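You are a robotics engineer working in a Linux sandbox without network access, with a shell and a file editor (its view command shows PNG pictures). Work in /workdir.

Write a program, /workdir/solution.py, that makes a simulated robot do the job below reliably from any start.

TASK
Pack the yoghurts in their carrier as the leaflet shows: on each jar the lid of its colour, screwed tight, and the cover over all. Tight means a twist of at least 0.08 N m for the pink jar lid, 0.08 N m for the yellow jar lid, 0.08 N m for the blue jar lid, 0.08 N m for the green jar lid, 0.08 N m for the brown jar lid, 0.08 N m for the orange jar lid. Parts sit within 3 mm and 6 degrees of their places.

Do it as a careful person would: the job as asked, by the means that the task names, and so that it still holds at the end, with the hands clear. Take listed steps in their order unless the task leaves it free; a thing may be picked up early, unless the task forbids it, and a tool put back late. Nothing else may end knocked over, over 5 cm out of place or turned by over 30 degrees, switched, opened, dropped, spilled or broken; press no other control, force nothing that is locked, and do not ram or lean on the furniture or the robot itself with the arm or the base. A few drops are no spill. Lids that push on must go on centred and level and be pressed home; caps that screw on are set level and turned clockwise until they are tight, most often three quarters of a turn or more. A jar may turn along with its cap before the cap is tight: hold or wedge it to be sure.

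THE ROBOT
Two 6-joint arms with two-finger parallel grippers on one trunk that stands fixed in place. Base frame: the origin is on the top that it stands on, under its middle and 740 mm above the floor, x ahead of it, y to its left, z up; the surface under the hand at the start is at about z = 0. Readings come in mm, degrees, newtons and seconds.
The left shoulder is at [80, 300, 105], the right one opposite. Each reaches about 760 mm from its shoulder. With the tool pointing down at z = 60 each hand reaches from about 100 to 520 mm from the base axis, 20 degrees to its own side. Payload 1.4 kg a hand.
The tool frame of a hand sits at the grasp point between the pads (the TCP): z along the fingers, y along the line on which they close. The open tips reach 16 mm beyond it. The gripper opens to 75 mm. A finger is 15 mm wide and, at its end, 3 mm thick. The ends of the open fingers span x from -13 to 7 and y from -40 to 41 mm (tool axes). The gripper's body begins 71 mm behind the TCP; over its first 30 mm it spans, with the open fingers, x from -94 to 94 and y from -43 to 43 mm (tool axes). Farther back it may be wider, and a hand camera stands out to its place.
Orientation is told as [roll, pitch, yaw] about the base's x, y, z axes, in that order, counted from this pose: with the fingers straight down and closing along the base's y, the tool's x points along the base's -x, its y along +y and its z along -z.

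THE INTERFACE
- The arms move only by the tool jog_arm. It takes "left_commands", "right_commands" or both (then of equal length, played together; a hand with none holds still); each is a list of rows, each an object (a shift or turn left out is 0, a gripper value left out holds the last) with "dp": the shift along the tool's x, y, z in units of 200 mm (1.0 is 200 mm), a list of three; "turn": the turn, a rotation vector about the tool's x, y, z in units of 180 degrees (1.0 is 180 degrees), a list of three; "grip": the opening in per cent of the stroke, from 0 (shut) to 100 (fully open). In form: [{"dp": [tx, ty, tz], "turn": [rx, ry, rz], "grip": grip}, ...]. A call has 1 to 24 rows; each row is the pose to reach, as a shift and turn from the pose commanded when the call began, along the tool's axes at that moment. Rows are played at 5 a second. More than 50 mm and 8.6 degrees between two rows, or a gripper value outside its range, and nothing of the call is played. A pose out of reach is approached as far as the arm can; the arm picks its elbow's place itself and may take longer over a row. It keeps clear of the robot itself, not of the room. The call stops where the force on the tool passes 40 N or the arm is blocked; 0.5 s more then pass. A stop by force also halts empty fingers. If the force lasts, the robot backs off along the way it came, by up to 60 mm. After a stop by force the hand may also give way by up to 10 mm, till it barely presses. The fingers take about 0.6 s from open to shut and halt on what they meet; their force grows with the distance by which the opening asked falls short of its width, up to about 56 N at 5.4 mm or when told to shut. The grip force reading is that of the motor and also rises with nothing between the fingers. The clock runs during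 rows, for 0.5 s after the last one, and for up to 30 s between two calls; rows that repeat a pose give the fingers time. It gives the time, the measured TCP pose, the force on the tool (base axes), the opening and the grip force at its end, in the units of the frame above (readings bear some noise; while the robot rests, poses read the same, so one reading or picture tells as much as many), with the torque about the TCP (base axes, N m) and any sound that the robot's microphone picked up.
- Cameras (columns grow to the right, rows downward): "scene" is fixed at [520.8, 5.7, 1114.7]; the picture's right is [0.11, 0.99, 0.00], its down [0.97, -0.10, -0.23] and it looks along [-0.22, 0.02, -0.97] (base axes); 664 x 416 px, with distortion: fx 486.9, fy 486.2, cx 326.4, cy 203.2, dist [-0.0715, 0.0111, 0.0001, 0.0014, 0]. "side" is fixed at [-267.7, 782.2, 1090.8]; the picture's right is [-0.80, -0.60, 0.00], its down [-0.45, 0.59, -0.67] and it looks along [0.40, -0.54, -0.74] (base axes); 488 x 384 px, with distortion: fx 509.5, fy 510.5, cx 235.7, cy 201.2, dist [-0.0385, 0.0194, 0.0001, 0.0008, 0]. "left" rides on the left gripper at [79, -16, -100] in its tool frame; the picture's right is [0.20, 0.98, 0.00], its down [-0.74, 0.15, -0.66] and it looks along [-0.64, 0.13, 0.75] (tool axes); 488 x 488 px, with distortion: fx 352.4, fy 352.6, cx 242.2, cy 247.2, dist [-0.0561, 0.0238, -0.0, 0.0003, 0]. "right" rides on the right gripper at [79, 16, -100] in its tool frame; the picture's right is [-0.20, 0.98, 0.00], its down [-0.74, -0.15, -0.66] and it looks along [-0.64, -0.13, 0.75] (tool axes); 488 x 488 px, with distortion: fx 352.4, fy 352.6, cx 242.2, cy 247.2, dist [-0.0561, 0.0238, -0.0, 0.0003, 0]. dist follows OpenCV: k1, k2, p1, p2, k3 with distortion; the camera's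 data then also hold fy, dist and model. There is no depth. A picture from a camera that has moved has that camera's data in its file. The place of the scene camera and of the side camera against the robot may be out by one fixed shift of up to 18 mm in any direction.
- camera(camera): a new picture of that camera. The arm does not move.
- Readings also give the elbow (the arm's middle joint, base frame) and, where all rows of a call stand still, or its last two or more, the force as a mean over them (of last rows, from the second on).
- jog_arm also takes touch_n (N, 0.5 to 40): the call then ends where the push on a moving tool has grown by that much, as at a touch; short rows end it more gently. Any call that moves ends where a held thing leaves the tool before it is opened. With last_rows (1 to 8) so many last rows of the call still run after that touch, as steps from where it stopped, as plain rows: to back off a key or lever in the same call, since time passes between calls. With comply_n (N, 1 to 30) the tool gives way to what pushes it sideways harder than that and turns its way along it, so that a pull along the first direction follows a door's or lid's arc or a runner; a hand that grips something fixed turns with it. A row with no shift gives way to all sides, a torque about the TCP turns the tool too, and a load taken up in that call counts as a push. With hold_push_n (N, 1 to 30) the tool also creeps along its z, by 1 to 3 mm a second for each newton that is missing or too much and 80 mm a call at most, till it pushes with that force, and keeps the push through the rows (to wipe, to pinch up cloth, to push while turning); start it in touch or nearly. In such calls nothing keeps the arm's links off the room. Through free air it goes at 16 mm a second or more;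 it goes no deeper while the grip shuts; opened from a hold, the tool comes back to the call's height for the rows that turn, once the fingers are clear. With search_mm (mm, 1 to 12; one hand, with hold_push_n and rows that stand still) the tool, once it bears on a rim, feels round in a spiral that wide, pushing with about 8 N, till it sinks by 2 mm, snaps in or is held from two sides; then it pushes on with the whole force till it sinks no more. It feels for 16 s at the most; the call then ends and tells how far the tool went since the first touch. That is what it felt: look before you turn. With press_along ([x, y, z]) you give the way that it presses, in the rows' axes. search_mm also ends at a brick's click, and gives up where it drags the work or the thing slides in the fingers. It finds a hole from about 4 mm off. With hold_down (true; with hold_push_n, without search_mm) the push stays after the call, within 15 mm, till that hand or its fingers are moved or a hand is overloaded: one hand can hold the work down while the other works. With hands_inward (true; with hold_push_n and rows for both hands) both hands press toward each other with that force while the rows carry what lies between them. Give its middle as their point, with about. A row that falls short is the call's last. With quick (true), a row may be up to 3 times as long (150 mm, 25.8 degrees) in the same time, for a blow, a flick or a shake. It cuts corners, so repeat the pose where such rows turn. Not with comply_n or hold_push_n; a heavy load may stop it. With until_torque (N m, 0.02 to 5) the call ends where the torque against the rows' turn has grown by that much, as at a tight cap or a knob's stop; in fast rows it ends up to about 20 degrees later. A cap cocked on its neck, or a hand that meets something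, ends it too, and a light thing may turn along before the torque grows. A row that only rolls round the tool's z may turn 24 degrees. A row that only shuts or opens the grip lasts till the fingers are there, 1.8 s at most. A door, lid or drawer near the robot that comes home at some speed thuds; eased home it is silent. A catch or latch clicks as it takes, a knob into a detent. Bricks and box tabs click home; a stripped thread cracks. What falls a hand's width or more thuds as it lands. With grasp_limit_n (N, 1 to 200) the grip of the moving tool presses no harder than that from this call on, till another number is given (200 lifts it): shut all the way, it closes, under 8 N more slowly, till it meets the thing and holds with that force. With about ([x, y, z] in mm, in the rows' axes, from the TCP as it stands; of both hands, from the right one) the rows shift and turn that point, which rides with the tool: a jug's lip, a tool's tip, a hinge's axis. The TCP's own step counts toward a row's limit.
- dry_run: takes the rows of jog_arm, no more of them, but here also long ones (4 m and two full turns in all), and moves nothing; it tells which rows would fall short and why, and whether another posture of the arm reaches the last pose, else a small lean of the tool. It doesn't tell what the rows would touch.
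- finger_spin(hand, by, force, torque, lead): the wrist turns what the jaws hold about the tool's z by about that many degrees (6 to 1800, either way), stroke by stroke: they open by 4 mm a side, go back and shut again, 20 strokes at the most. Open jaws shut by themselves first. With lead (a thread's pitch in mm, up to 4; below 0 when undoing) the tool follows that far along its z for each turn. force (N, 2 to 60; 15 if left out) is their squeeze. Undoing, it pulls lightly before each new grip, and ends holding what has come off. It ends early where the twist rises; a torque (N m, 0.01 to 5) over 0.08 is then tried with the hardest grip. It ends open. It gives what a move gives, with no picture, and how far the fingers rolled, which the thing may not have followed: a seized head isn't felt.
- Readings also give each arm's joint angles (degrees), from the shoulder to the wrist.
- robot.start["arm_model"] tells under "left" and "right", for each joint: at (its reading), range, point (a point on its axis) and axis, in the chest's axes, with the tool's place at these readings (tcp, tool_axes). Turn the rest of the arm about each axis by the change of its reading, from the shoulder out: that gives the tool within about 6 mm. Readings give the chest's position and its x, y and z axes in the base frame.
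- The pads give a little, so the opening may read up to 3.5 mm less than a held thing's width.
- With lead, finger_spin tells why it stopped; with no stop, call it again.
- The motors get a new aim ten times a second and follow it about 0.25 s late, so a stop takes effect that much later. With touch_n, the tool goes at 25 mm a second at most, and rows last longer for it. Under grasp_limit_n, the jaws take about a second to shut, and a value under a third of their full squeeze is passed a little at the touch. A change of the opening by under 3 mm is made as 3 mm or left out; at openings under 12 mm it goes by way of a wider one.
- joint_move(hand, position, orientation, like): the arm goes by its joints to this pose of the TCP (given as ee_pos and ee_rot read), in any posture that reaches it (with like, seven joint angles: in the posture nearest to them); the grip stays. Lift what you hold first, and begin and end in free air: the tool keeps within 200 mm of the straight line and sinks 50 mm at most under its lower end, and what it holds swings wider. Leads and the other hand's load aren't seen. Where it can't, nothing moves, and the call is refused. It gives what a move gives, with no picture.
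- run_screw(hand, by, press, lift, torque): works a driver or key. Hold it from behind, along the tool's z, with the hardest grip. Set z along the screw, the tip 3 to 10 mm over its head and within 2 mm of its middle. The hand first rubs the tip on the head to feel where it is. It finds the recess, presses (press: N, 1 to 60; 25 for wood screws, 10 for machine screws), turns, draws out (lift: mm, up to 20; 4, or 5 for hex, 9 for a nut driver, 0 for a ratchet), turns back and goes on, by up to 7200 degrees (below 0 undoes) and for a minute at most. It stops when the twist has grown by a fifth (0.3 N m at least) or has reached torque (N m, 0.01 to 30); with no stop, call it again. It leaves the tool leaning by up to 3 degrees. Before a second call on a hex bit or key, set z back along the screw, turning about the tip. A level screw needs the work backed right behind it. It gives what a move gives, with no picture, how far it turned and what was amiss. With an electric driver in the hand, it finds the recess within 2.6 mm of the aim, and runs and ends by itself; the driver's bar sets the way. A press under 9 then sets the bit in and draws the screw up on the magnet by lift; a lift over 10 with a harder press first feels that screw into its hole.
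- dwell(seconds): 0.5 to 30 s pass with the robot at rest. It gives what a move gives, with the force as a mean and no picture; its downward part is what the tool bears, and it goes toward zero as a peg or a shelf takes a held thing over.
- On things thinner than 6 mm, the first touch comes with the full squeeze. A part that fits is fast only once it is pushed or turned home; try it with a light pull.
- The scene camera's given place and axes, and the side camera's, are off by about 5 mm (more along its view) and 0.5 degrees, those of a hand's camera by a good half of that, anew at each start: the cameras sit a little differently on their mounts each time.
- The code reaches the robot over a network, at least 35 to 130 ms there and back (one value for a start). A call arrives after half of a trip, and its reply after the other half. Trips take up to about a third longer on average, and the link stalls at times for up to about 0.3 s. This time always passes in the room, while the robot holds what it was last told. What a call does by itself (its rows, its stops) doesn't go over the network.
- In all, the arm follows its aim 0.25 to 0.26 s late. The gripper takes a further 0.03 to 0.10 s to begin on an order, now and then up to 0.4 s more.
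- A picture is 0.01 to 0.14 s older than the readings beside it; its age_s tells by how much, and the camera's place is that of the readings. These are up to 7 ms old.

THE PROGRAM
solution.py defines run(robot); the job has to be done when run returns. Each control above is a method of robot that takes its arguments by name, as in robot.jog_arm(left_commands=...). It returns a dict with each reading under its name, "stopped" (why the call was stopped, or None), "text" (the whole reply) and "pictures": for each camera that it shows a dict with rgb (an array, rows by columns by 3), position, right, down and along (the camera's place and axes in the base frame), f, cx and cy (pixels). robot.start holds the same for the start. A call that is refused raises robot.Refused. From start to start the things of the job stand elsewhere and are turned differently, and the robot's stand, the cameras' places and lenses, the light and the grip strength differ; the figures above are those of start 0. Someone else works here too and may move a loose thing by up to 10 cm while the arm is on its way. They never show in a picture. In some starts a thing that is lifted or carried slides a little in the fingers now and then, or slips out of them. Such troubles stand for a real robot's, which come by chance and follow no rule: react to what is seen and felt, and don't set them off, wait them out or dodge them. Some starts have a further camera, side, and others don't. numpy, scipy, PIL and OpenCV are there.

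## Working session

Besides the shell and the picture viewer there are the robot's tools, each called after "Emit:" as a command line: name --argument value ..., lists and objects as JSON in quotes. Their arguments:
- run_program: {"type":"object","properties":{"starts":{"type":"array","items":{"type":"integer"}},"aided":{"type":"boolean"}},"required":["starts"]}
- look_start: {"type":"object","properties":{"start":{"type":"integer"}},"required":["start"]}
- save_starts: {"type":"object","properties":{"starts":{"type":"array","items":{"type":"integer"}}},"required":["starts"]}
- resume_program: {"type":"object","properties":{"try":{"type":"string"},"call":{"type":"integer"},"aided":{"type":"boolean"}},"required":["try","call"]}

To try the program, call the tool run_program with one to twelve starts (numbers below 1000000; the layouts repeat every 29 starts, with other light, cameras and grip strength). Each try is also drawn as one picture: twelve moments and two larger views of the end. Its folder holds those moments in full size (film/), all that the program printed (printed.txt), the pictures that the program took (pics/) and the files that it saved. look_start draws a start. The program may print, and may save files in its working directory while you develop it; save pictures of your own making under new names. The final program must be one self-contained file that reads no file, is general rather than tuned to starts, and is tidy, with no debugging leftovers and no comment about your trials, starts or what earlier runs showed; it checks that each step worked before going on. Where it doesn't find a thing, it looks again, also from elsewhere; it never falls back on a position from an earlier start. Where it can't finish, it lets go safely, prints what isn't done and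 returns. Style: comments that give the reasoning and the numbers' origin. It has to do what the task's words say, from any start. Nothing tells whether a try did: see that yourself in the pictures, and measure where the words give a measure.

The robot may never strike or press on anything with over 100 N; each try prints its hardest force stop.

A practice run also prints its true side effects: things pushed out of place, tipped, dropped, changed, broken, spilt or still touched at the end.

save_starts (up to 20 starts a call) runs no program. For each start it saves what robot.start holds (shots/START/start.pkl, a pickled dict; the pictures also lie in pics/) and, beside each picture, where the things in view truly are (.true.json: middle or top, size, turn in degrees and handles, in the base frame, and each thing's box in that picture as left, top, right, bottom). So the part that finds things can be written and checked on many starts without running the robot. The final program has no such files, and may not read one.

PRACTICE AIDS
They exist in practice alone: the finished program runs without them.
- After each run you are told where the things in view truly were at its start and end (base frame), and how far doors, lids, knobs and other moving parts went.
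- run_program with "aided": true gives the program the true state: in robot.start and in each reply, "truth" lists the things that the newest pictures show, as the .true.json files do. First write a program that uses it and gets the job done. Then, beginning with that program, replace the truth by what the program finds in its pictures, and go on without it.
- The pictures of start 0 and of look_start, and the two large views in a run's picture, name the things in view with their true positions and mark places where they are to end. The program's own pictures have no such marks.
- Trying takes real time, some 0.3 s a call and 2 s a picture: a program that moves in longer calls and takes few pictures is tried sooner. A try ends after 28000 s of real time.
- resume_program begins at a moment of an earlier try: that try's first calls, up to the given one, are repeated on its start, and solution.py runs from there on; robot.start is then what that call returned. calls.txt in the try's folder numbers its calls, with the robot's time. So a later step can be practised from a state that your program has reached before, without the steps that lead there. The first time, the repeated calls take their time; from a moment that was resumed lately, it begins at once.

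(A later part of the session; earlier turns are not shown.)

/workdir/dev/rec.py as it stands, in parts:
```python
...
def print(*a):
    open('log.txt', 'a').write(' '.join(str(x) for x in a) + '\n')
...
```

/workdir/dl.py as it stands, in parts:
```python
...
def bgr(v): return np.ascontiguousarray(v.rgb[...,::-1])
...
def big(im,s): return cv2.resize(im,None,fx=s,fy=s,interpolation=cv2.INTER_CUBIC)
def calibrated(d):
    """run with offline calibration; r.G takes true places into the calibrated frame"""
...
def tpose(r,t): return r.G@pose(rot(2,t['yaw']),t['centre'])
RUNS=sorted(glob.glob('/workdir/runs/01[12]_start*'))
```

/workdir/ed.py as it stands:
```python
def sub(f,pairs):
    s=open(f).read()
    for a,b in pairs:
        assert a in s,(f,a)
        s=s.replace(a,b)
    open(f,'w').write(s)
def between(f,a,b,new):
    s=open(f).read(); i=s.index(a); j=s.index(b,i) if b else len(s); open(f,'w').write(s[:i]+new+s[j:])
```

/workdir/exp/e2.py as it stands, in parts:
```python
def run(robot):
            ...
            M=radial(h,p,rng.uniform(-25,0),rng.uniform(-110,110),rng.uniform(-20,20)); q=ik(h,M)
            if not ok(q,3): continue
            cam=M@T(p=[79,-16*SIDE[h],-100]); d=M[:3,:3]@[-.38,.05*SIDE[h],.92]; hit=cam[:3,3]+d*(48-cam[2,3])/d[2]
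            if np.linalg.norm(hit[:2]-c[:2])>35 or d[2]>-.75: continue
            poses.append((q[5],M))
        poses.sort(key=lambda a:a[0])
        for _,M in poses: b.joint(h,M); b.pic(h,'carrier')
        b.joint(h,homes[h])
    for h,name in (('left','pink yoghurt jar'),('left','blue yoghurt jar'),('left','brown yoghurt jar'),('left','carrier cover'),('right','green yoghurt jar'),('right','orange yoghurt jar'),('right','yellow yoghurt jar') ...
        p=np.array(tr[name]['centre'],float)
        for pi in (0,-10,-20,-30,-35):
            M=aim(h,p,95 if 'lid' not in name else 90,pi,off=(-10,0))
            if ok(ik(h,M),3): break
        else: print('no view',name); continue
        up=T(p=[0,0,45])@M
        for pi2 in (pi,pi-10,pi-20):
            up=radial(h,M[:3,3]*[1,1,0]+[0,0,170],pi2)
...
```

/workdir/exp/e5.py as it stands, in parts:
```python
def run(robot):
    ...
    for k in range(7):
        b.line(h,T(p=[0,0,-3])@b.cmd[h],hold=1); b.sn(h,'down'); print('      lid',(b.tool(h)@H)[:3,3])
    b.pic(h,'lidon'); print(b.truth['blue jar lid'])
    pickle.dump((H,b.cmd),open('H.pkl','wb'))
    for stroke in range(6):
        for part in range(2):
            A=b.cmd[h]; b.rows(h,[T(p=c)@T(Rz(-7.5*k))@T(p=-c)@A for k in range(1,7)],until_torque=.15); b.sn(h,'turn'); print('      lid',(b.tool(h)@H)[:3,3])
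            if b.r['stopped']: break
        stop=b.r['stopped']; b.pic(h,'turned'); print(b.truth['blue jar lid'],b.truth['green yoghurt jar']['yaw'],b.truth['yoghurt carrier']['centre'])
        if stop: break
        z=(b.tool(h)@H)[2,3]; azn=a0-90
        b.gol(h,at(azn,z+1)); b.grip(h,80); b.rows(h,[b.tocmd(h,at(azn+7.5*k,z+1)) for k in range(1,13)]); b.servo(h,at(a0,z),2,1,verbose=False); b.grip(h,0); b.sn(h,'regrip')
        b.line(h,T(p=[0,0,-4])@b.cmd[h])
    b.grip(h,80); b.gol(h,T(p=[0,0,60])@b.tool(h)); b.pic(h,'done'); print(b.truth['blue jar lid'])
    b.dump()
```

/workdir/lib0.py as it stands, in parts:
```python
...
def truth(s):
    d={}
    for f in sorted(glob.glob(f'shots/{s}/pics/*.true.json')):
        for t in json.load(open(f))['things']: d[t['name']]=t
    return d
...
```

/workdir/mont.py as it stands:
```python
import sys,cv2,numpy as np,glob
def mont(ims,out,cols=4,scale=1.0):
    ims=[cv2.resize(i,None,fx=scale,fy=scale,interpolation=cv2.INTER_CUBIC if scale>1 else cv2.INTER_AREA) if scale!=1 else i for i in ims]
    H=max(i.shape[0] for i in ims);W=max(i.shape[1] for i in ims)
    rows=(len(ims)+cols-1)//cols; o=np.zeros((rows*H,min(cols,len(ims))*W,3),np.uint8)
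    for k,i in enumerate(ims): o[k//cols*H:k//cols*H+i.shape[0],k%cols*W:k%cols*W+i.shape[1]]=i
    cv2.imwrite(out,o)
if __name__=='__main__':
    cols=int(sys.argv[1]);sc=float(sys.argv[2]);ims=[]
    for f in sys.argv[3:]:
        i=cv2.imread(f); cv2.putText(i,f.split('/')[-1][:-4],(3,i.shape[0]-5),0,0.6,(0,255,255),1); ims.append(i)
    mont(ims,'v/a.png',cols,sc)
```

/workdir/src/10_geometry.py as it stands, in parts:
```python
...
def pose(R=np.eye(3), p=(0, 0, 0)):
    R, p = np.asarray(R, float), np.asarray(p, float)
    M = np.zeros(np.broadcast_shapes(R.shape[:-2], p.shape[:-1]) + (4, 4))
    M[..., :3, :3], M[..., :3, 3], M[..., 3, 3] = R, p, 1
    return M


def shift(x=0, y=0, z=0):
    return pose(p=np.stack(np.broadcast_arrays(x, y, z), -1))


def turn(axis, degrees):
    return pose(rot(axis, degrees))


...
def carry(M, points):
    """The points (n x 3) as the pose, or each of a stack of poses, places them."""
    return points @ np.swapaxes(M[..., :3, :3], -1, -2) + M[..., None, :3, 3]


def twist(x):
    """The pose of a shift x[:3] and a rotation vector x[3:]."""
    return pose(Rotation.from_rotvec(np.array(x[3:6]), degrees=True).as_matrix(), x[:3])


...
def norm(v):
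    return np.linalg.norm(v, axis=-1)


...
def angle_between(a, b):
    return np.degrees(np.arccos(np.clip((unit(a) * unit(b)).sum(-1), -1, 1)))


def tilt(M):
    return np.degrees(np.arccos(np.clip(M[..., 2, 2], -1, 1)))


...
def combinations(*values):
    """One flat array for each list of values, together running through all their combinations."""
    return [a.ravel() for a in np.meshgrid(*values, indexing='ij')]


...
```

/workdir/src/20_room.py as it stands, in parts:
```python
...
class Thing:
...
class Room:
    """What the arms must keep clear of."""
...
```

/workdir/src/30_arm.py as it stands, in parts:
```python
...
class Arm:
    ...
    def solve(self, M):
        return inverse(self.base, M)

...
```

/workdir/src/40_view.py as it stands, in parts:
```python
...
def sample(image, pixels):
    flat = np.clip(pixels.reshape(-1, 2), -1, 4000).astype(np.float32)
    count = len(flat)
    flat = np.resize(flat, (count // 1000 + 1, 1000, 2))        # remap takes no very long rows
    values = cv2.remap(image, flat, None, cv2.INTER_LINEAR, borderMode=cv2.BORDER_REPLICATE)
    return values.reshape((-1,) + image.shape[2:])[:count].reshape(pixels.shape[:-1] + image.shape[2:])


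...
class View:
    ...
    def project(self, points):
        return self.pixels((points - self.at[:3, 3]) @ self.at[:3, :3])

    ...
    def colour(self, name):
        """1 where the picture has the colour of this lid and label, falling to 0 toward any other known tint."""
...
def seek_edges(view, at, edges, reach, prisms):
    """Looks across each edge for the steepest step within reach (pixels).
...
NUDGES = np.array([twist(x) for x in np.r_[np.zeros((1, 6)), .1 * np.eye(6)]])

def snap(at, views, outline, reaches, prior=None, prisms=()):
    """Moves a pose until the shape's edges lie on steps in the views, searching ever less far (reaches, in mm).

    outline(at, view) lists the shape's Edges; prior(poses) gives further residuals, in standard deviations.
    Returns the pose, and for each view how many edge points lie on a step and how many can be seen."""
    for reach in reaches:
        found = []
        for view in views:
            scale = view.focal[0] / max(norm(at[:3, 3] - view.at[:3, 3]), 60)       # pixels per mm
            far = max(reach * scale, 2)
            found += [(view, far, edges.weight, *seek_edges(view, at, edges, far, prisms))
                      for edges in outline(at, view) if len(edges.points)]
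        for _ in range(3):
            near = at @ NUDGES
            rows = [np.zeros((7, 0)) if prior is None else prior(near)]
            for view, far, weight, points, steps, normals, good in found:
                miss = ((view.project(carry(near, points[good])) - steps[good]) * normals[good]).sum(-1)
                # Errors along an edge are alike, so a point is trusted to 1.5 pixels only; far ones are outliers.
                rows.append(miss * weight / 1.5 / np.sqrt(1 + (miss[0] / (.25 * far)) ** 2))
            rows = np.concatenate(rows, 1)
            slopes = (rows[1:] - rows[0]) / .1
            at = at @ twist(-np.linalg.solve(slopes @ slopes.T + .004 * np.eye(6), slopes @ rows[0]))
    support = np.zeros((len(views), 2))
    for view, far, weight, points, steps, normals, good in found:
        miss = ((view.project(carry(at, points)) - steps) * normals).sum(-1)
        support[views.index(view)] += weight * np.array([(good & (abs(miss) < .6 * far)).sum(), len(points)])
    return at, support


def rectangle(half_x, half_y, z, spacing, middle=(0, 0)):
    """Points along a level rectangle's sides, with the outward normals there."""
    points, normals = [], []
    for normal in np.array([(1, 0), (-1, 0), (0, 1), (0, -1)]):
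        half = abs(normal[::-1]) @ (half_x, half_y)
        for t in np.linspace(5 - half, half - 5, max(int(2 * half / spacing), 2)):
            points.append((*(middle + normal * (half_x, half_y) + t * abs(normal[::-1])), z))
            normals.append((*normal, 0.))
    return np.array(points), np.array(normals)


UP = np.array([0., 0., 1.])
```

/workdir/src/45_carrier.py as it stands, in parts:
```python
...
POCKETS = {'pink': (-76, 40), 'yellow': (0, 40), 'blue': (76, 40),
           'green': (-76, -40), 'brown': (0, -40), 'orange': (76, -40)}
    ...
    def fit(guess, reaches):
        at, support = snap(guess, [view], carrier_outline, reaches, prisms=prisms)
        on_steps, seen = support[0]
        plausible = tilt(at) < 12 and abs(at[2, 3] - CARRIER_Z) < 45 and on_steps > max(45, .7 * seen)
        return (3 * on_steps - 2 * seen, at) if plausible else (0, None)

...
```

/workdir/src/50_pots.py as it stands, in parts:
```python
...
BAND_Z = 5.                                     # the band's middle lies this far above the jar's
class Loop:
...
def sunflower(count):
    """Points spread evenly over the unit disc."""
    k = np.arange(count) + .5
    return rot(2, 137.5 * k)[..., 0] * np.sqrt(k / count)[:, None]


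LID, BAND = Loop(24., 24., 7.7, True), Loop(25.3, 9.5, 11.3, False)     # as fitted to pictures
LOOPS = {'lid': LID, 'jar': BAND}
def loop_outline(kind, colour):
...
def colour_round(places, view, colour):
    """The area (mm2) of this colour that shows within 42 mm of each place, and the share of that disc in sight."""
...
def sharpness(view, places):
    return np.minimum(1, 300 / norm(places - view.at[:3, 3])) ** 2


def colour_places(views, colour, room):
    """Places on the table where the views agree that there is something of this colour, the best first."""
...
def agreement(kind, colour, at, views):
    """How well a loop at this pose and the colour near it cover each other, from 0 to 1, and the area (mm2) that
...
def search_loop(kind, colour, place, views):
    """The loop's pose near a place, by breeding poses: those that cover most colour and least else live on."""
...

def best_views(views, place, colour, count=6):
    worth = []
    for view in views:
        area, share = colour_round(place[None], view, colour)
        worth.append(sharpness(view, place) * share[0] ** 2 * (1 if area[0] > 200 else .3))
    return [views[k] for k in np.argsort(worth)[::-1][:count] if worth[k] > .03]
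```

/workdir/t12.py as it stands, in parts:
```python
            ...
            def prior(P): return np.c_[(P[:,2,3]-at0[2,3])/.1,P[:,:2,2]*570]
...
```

```bash
cd /workdir && python3 - <<'EOF'
from ed import *
between('src/40_view.py','def snap(','def rectangle(','''def snap(at, views, outline, reaches, prior=None, prisms=()):
    """Moves a pose until the shape's edges lie on steps in the views, searching ever less far (reaches, in mm).

    outline(at, view) lists the shape's Edges; prior(poses) gives further residuals, in standard deviations. The
    last view is trusted; calibration leaves each of the others about 2 mm off against it.
    Returns the pose, and for each view how many edge points lie on a step and how many can be seen."""
    shifts = np.zeros((len(views), 3))
    stiffness = np.r_[[.004] * 6, [1 / 2 ** 2] * (shifts.size - 3), [1e6] * 3]
    for reach in reaches:
        found = []
        for k, view in enumerate(views):
            own = at @ shift(*shifts[k])
            far = max(reach * view.focal[0] / max(norm(at[:3, 3] - view.at[:3, 3]), 60), 2)         # in pixels
            found += [(k, far, edges.weight, *seek_edges(view, own, edges, far, prisms))
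                      for edges in outline(own, view) if len(edges.points)]
        for _ in range(3):
            near = at @ NUDGES
            parts = [] if prior is None else [(len(views) - 1, prior(near))]
            for k, far, weight, points, steps, normals, good in found:
                pixels = views[k].project(carry(near, points[good] + shifts[k]))
                miss = ((pixels - steps[good]) * normals[good]).sum(-1)
                # Errors along an edge are alike, so a point is trusted to 1.5 pixels only; far ones are outliers.
                parts.append((k, miss * weight / 1.5 / np.sqrt(1 + (miss[0] / (.25 * far)) ** 2)))
            curvature, gradient = np.diag(stiffness), stiffness * np.r_[np.zeros(6), shifts.ravel()]
            for k, rows in parts:
                slopes = np.zeros((len(stiffness), rows.shape[1]))
                slopes[:6] = (rows[1:] - rows[0]) / .1
                slopes[6 + 3 * k:9 + 3 * k] = slopes[:3]
                curvature += slopes @ slopes.T
                gradient += slopes @ rows[0]
            step = -np.linalg.solve(curvature, gradient)
            at, shifts = at @ twist(step[:6]), shifts + step[6:].reshape(-1, 3)
    support = np.zeros((len(views), 2))
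    for k, far, weight, points, steps, normals, good in found:
        miss = ((views[k].project(carry(at, points + shifts[k])) - steps) * normals).sum(-1)
        support[k] += weight * np.array([(good & (abs(miss) < .6 * far)).sum(), len(points)])
    return at, support


''')
sub('src/50_pots.py',[("Loop(24., 24., 7.7, True), Loop(25.3, 9.5, 11.3, False)     #","Loop(24.25, 24.25, 7.9, True), Loop(25.3, 9.5, 10.55, False)      #")])
between('src/50_pots.py','def best_views(',None,'''def best_views(views, place, colour, count=6):
    """The views that show a place best, the very best last."""
    worth = []
    for view in views:
        area, share = colour_round(place[None], view, colour)
        worth.append(share[0] ** 2 * (1 if area[0] > 200 else .3) * (300 / norm(place - view.at[:3, 3])) ** 2)
    return [views[k] for k in np.argsort(worth)[-count:] if worth[k] > .03]


YOGHURT_TINTS = {'pink': (.18, .06), 'yellow': (.05, -.27), 'blue': (.04, .15),
                 'green': (-.04, -.23), 'brown': (.2, -.18), 'orange': (.17, -.25)}


def mouth_up(colour, band, views):
    """How much more the pictures look as if the jar's mouth lay along the band's +z than along its -z.

    On one side of the band there is yoghurt. On the other there is the neck, whose glass makes things greener."""
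    body = np.array(combinations((-18, -6, 6, 18), (-18, -6, 6, 18), (-20, -26, -32, -36))).T
    neck = 12 * sunflower(20) + 28 * UP
    evidence = 0
    for view, end in itertools.product(views, (1, -1)):
        pixels = view.project(carry(band, np.r_[body, neck] * end))
        counts = sample(view.free, pixels) * (1 - sample(view.colour(colour), pixels))
        tints = sample(view.tint, pixels)
        unlike = np.minimum(norm(tints - YOGHURT_TINTS[colour]), .2)
        unlike[len(body):] = np.clip(tints[len(body):].sum(1) / 2, -.15, .05)
        evidence -= end * np.average(unlike, weights=counts + 1e-6) * sharpness(view, band[:3, 3])
    return evidence / len(views)


def fit_lid(colour, guess, views, prisms=()):
    """An outline alone leaves a lid's tilt open, so the fit starts from several and the best supported one wins."""
    place = pose(p=guess[:3, 3])
    starts = [place, guess] + [place @ turn(2, way) @ turn(0, 22) for way in range(0, 360, 60)]
    fits = [snap(at, views, loop_outline('lid', colour), (4, 3, 2, 1, 1), prisms=prisms) for at in starts]
    at, support = max(fits, key=lambda fit: 2 * fit[1][:, 0].sum() - fit[1][:, 1].sum())
    return (at if at[2, 2] > 0 else at @ turn(0, 180)), support


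def fit_jar(colour, band, views, prisms=(), mouth=None):
    """The jar's pose from a guess at its band's. The mouth's way may be known; a jar on end has it upward."""
    band, support = snap(band, views, loop_outline('jar', colour), (4, 3, 2, 1, 1), prisms=prisms)
    if mouth is not None and abs(band[:3, 2] @ mouth) > .85:
        right_way = band[:3, 2] @ mouth
    else:
        right_way = band[2, 2] if abs(band[2, 2]) > .4 else mouth_up(colour, band, views)
    return band @ turn(0, 0 if right_way > 0 else 180) @ shift(z=-BAND_Z), support


def loop_pose(thing, at):
    return at @ shift(z=BAND_Z) if thing.kind == 'jar' else at


def find_pot(thing, places, views):
    """The pose of a lid or jar at the place where it fits best, or None; and how well it does."""
    best = None, 0
    for place in places:
        chosen = best_views(views, place, thing.colour)
        if not chosen:
            continue
        guess = search_loop(thing.kind, thing.colour, place, chosen)
        if agreement(thing.kind, thing.colour, guess, chosen)[0] < .45:
            continue
        chosen = best_views(views, guess[:3, 3], thing.colour)
        at, support = (fit_lid if thing.kind == 'lid' else fit_jar)(thing.colour, guess, chosen)
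        cover, area = agreement(thing.kind, thing.colour, loop_pose(thing, at), chosen)
        on_steps, seen = support.sum(0)
        worth = cover * on_steps / (seen + 15) * area / (area + 150)
        if worth > best[1] and -5 < at[2, 3] < 130:
            best = at, worth
    return best
''')
EOF
cat > t9.py <<'EOF'
from dl import *
for d in RUNS[int(sys.argv[1]):int(sys.argv[2])]:
    r=calibrated(d); vs=[v for v in r.views if v.tag in('carrier','survey')]; room=Room(); room.leaflet_x=r.truth['jar board']['centre'][0]+230; room.wall_y=r.truth['jar board']['centre'][1]-480
    t0=time.time()
    for c in POCKETS:
        places=colour_places(vs,c,room); out=''
        for kind,n in(('lid','jar lid'),('jar','yoghurt jar')):
            t=vs[-1].truth[f'{c} {n}']; th=Thing(kind,c); p=tpose(r,t)[:3,3]
            res=[find_pot(th,[q],vs) for q in places]
            good=[x for x in res if x[0] is not None and norm(x[0][:3,3]-p)<20]; bad=[x[1] for x in res if x[0] is not None and norm(x[0][:3,3]-p)>=20]
            if good:
                at,w=max(good,key=lambda x:x[1]); out+=f" | {kind} {w:.2f}/{max(bad+[0]):.2f} {(at[:3,3]-p).round().astype(int)} {tilt(at):.0f}/{t['tilt']}"
                if kind=='jar' and t['tilt']>45: out+=f" m {mouth_up(c,loop_pose(th,at),best_views(vs,p,c)):.3f}"
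            else: out+=f" | {kind} MISSED/{max(bad+[0]):.2f} {t['centre']} {vs[0].truth.get(t['name'],{}).get('centre')}"
        print(d[-2:],c[:4],out)
    print(time.time()-t0)
EOF
export OMP_NUM_THREADS=1; (python3 t9.py 0 5 > v/o1 &  python3 t9.py 5 11 > v/o2; wait); cat v/o1 v/o2
```

```text
15 pink  | lid 0.86/0.38 [-1 -1  0] 1/0 | jar 0.54/0.11 [-4  4  5] 87/90 m 0.029
15 yell  | lid 0.77/0.35 [-4  1 -2] 26/27 | jar 0.73/0.17 [ 0 -1 -3] 54/54 m 0.016
15 blue  | lid 0.81/0.18 [0 1 0] 18/18 | jar 0.25/0.20 [-2  0 -2] 5/0
15 gree  | lid 0.79/0.13 [-2 -2 -3] 1/0 | jar 0.38/0.15 [-4 -1  2] 3/0
15 brow  | lid 0.74/0.11 [-2 -2 -8] 3/0 | jar 0.64/0.11 [ 0 -1  3] 11/12
15 oran  | lid 0.74/0.26 [-4  0 -3] 2/0 | jar 0.58/0.10 [-3  1 -1] 60/60 m 0.027
67.91871905326843
19 pink  | lid 0.78/0.24 [ 0 -1 -2] 1/0 | jar 0.58/0.41 [-7 -9  7] 90/90 m 0.010
19 yell  | lid 0.72/0.40 [ 0 -2  3] 14/15 | jar 0.64/0.15 [ 2  0 -2] 65/64 m 0.009
19 blue  | lid 0.69/0.22 [ 0 -2  1] 22/19 | jar 0.45/0.18 [2 0 4] 20/18
19 gree  | lid 0.84/0.00 [ 2  0 -2] 1/0 | jar MISSED/0.10 [427.0, -364.0, 50.0] [427.0, -364.0, 50.0]
19 brow  | lid 0.72/0.00 [ 2  0 -3] 2/0 | jar 0.59/0.11 [-1 -1  0] 1/0
19 oran  | lid 0.52/0.25 [ 1 -1  2] 25/23 | jar 0.75/0.13 [ 2  1 -3] 1/0
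66.68730854988098
23 pink  | lid 0.84/0.00 [-2  0  0] 0/0 | jar MISSED/0.16 [188.0, 352.0, 50.0] [188.0, 352.0, 50.0]
23 yell  | lid 0.83/0.29 [-2  1  3] 1/0 | jar 0.64/0.26 [-1 -2 -3] 19/19
23 blue  | lid 0.76/0.30 [1 2 1] 18/18 | jar 0.53/0.19 [ 2 -3  5] 6/0
23 gree  | lid 0.80/0.15 [-1 -3 -4] 1/0 | jar 0.59/0.10 [ 1 -4 -8] 21/17
23 brow  | lid 0.57/0.00 [ 1 -3 -8] 29/27 | jar 0.42/0.00 [2 1 1] 2/0
23 oran  | lid 0.47/0.21 [2 4 4] 3/0 | jar 0.68/0.00 [ 3 -3 -5] 51/52 m 0.017
52.577189683914185
11 pink  | lid 0.71/0.00 [ 1 -1 -2] 21/21 | jar 0.39/0.16 [-1  3 -3] 7/0
11 yell  | lid 0.80/0.24 [ 0 -1  2] 1/0 | jar 0.73/0.08 [ 2 -2 -2] 1/0
11 blue  | lid 0.78/0.22 [ 1 -3  0] 2/0 | jar 0.49/0.13 [-1  4  3] 1/0
11 gree  | lid 0.74/0.27 [ 1 -4  0] 1/0 | jar 0.59/0.27 [ 0 -5 -2] 52/51 m 0.028
11 brow  | lid 0.50/0.22 [ 3 -2 -5] 24/24 | jar 0.52/0.16 [-2  0  6] 95/90 m 0.010
11 oran  | lid 0.66/0.29 [0 0 1] 1/0 | jar MISSED/0.36 [372.0, -264.0, 50.0] [372.0, -264.0, 50.0]
67.63007140159607
13 pink  | lid 0.83/0.31 [ 0  0 -1] 0/0 | jar 0.30/0.18 [-12   6   1] 69/90 m 0.064
13 yell  | lid 0.78/0.18 [-4 -6 -3] 17/18 | jar 0.65/0.14 [ 2 -4 -4] 1/0
13 blue  | lid 0.84/0.11 [-1  0  0] 0/0 | jar MISSED/0.10 [238.0, 423.0, 50.0] [238.0, 423.0, 50.0]
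13 gree  | lid 0.82/0.10 [ 0 -3 -3] 0/0 | jar 0.53/0.11 [-1 -5 -3] 4/0
13 brow  | lid 0.74/0.00 [-1  0 -2] 2/0 | jar MISSED/0.11 [135.0, 165.0, 25.0] [135.0, 165.0, 25.0]
13 oran  | lid 0.66/0.23 [ 0 -1 -1] 2/0 | jar 0.64/0.07 [ 1 -3 -2] 1/0
65.69024991989136
14 pink  | lid 0.81/0.10 [ 2 -2  1] 1/0 | jar MISSED/0.55 [260.0, 389.0, 50.0] [219.0, 398.0, 50.0]
14 yell  | lid 0.85/0.33 [ 1 -3  0] 1/0 | jar 0.73/0.31 [ 1  0 -1] 0/0
14 blue  | lid 0.70/0.00 [ 0  1 -1] 1/0 | jar 0.42/0.11 [-2  1  0] 7/0
14 gree  | lid 0.79/0.24 [ 1 -2 -1] 1/0 | jar 0.65/0.14 [ 3 -3 -1] 89/90 m 0.014
14 brow  | lid 0.70/0.11 [ 2 -3 -3] 1/0 | jar 0.53/0.07 [-1  1  1] 0/0
14 oran  | lid 0.63/0.24 [0 0 1] 1/0 | jar 0.58/0.19 [ 3  0 -3] 0/0
74.25770282745361
17 pink  | lid 0.86/0.25 [-2  1  1] 0/0 | jar 0.42/0.09 [-3  1  3] 20/19
17 yell  | lid 0.71/0.22 [ 0 -2  2] 23/23 | jar 0.75/0.13 [-1  0  0] 0/0
17 blue  | lid 0.82/0.00 [-1 -1  1] 0/0 | jar MISSED/0.12 [204.0, 411.0, 50.0] [204.0, 411.0, 50.0]
17 gree  | lid 0.74/0.16 [-3 -3  2] 2/0 | jar 0.59/0.12 [-2 -2  2] 3/0
17 brow  | lid 0.76/0.41 [-2 -2 -2] 1/0 | jar 0.39/0.11 [-2  2  2] 3/0
17 oran  | lid MISSED/0.28 [192.0, -11.0, 16.0] [192.0, -11.0, 16.0] | jar 0.66/0.28 [-3 -4  0] 20/20
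72.95436191558838
22 pink  | lid 0.46/0.23 [-1  0  1] 18/18 | jar 0.59/0.14 [-1  2 -3] 19/18
22 yell  | lid MISSED/0.29 [270.0, -436.0, 16.0] [270.0, -436.0, 16.0] | jar 0.74/0.11 [0 0 1] 0/0
22 blue  | lid 0.77/0.23 [-4 -1  1] 23/22 | jar 0.25/0.00 [ 3 -7  3] 7/0
22 gree  | lid 0.78/0.00 [-2 -1 -1] 0/0 | jar MISSED/0.16 [445.0, -408.0, 50.0] [445.0, -408.0, 50.0]
22 brow  | lid 0.43/0.00 [0 0 1] 27/27 | jar 0.42/0.12 [ 1  1 -5] 6/0
22 oran  | lid 0.80/0.19 [-3  0  1] 1/0 | jar 0.65/0.09 [1 0 1] 76/77 m 0.022
75.85843849182129
25 pink  | lid 0.68/0.25 [ 3 -3 -2] 26/26 | jar 0.72/0.18 [-4  1  0] 89/90 m 0.043
25 yell  | lid 0.86/0.15 [-1 -1  3] 0/0 | jar 0.44/0.15 [ 4 -1  0] 2/0
25 blue  | lid 0.82/0.31 [ 0 -1  4] 17/17 | jar 0.72/0.10 [-3 -1  0] 89/90 m 0.023
25 gree  | lid 0.72/0.20 [ 4 -2 -4] 1/0 | jar 0.64/0.12 [ 4 -4 -2] 21/17
25 brow  | lid 0.82/0.13 [ 1 -5 -4] 1/0 | jar 0.51/0.12 [-3  1 -1] 2/0
25 oran  | lid 0.87/0.17 [-2 -2  2] 1/0 | jar 0.77/0.12 [1 0 0] 1/0
70.97429656982422
27 pink  | lid 0.48/0.11 [-1 -3 -2] 29/27 | jar 0.43/0.08 [0 0 2] 3/0
27 yell  | lid 0.69/0.14 [1 0 2] 24/25 | jar 0.51/0.11 [ 1 -4 -2] 1/0
27 blue  | lid 0.83/0.00 [-2  1  3] 23/24 | jar 0.46/0.19 [1 2 5] 11/12
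27 gree  | lid 0.53/0.14 [-2 -3 -1] 24/22 | jar 0.51/0.14 [-1 -1 -1] 4/0
27 brow  | lid 0.66/0.00 [-1  0  0] 2/0 | jar MISSED/0.12 [144.0, 130.0, 30.0] [144.0, 130.0, 30.0]
27 oran  | lid 0.83/0.24 [-2  0  2] 1/0 | jar 0.68/0.13 [ 1 -1  0] 1/0
54.44161128997803
t9 pink  | lid 0.84/0.20 [-3 -3 -2] 1/0 | jar 0.70/0.11 [1 3 6] 90/90 m 0.075
t9 yell  | lid 0.78/0.25 [-4  0  0] 24/24 | jar 0.65/0.12 [ 0 -2 -1] 1/0
t9 blue  | lid 0.74/0.21 [-1  2  0] 1/0 | jar 0.34/0.09 [-1  2  3] 8/0
t9 gree  | lid 0.60/0.11 [-5 -2 -3] 28/26 | jar 0.60/0.11 [-2  0  0] 3/0
t9 brow  | lid 0.65/0.08 [-4 -1 -2] 17/19 | jar MISSED/0.13 [307.0, 430.0, 50.0] [307.0, 430.0, 50.0]
t9 oran  | lid 0.80/0.30 [-3 -2 -1] 1/0 | jar 0.48/0.29 [-2 -2 -2] 0/0
46.81154823303223
```

```bash
cd /workdir && cat > t13.py <<'EOF'
from dl import *
ims=[]
for s,name in [(19,'green yoghurt jar'),(23,'pink yoghurt jar'),(11,'orange yoghurt jar'),(13,'blue yoghurt jar'),(13,'brown yoghurt jar'),(17,'orange jar lid'),(22,'yellow jar lid'),(22,'green yoghurt jar'),(27,'brown yoghurt jar'),(9,'brown yoghurt jar')]:
    r=calibrated(glob.glob(f'runs/01[12]_start{s}')[0]); vs=[v for v in r.views if v.tag in('carrier','survey')]; c=name.split()[0]
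    p=tpose(r,vs[-1].truth[name])[:3,3]; room=Room(); room.leaflet_x=r.truth['jar board']['centre'][0]+230; room.wall_y=r.truth['jar board']['centre'][1]-480
    print(s,name,[(q-p).round().tolist() for q in colour_places(vs,c,room)])
    row=[]
    for v in sorted(vs,key=lambda v:norm(v.at[:3,3]-p)):
        a,sh=colour_round(p[None],v,c)
        if sh[0]>.5 and len(row)<6:
            im=big(cv2.getRectSubPix(bgr(v),(100,100),tuple(map(float,v.project(p)))),1.3); cv2.putText(im,f"{norm(v.at[:3,3]-p):.0f} {angle_between(v.at[:3,3]-p,UP):.0f} {a[0]:.0f}",(2,126),0,.4,(0,255,255),1); row.append(im)
    ims+=row+[np.zeros((130,130,3),np.uint8)]*(6-len(row))
mont(ims,'v/a.png',12)
EOF
python3 t13.py
```

```text
19 green yoghurt jar [[10.0, 253.0, 6.0], [56.0, 254.0, 6.0], [30.0, 298.0, -6.0], [62.0, 240.0, -42.0], [-5.0, 292.0, 30.0]]
23 pink yoghurt jar [[144.0, -627.0, 18.0], [147.0, -642.0, -30.0], [102.0, -654.0, 6.0], [128.0, -582.0, 6.0], [116.0, -542.0, 30.0]]
11 orange yoghurt jar [[-154.0, 299.0, -6.0], [-152.0, 330.0, -42.0], [-131.0, 337.0, 6.0], [236.0, -36.0, 30.0], [254.0, -85.0, 18.0]]
13 blue yoghurt jar [[3.0, -595.0, -6.0], [-1.0, -622.0, -42.0], [-20.0, 9.0, -30.0], [-27.0, 15.0, 18.0], [39.0, -604.0, 30.0]]
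13 brown yoghurt jar [[251.0, -329.0, 19.0], [267.0, -355.0, -17.0], [239.0, -285.0, 19.0], [217.0, -313.0, 55.0], [241.0, -370.0, 43.0]]
17 orange jar lid [[293.0, -373.0, 40.0], [248.0, -372.0, 52.0], [430.0, -337.0, 52.0], [452.0, -132.0, 64.0], [448.0, -244.0, 52.0]]
22 yellow jar lid [[192.0, 186.0, 64.0], [239.0, 148.0, 28.0], [223.0, 218.0, 52.0], [186.0, 248.0, 64.0], [-5.0, 34.0, 52.0]]
22 green yoghurt jar [[-62.0, 180.0, 6.0], [-33.0, 176.0, -30.0], [-72.0, 223.0, 18.0], [-34.0, 130.0, -42.0], [-107.0, 185.0, 30.0]]
27 brown yoghurt jar [[237.0, -334.0, 14.0], [243.0, -361.0, -22.0], [234.0, -288.0, 2.0], [345.0, -221.0, 14.0], [210.0, -329.0, 50.0]]
9 brown yoghurt jar [[11.0, -774.0, -18.0], [1.0, -800.0, 18.0], [12.0, -819.0, -42.0], [-24.0, -760.0, 18.0], [221.0, -596.0, -6.0]]
```

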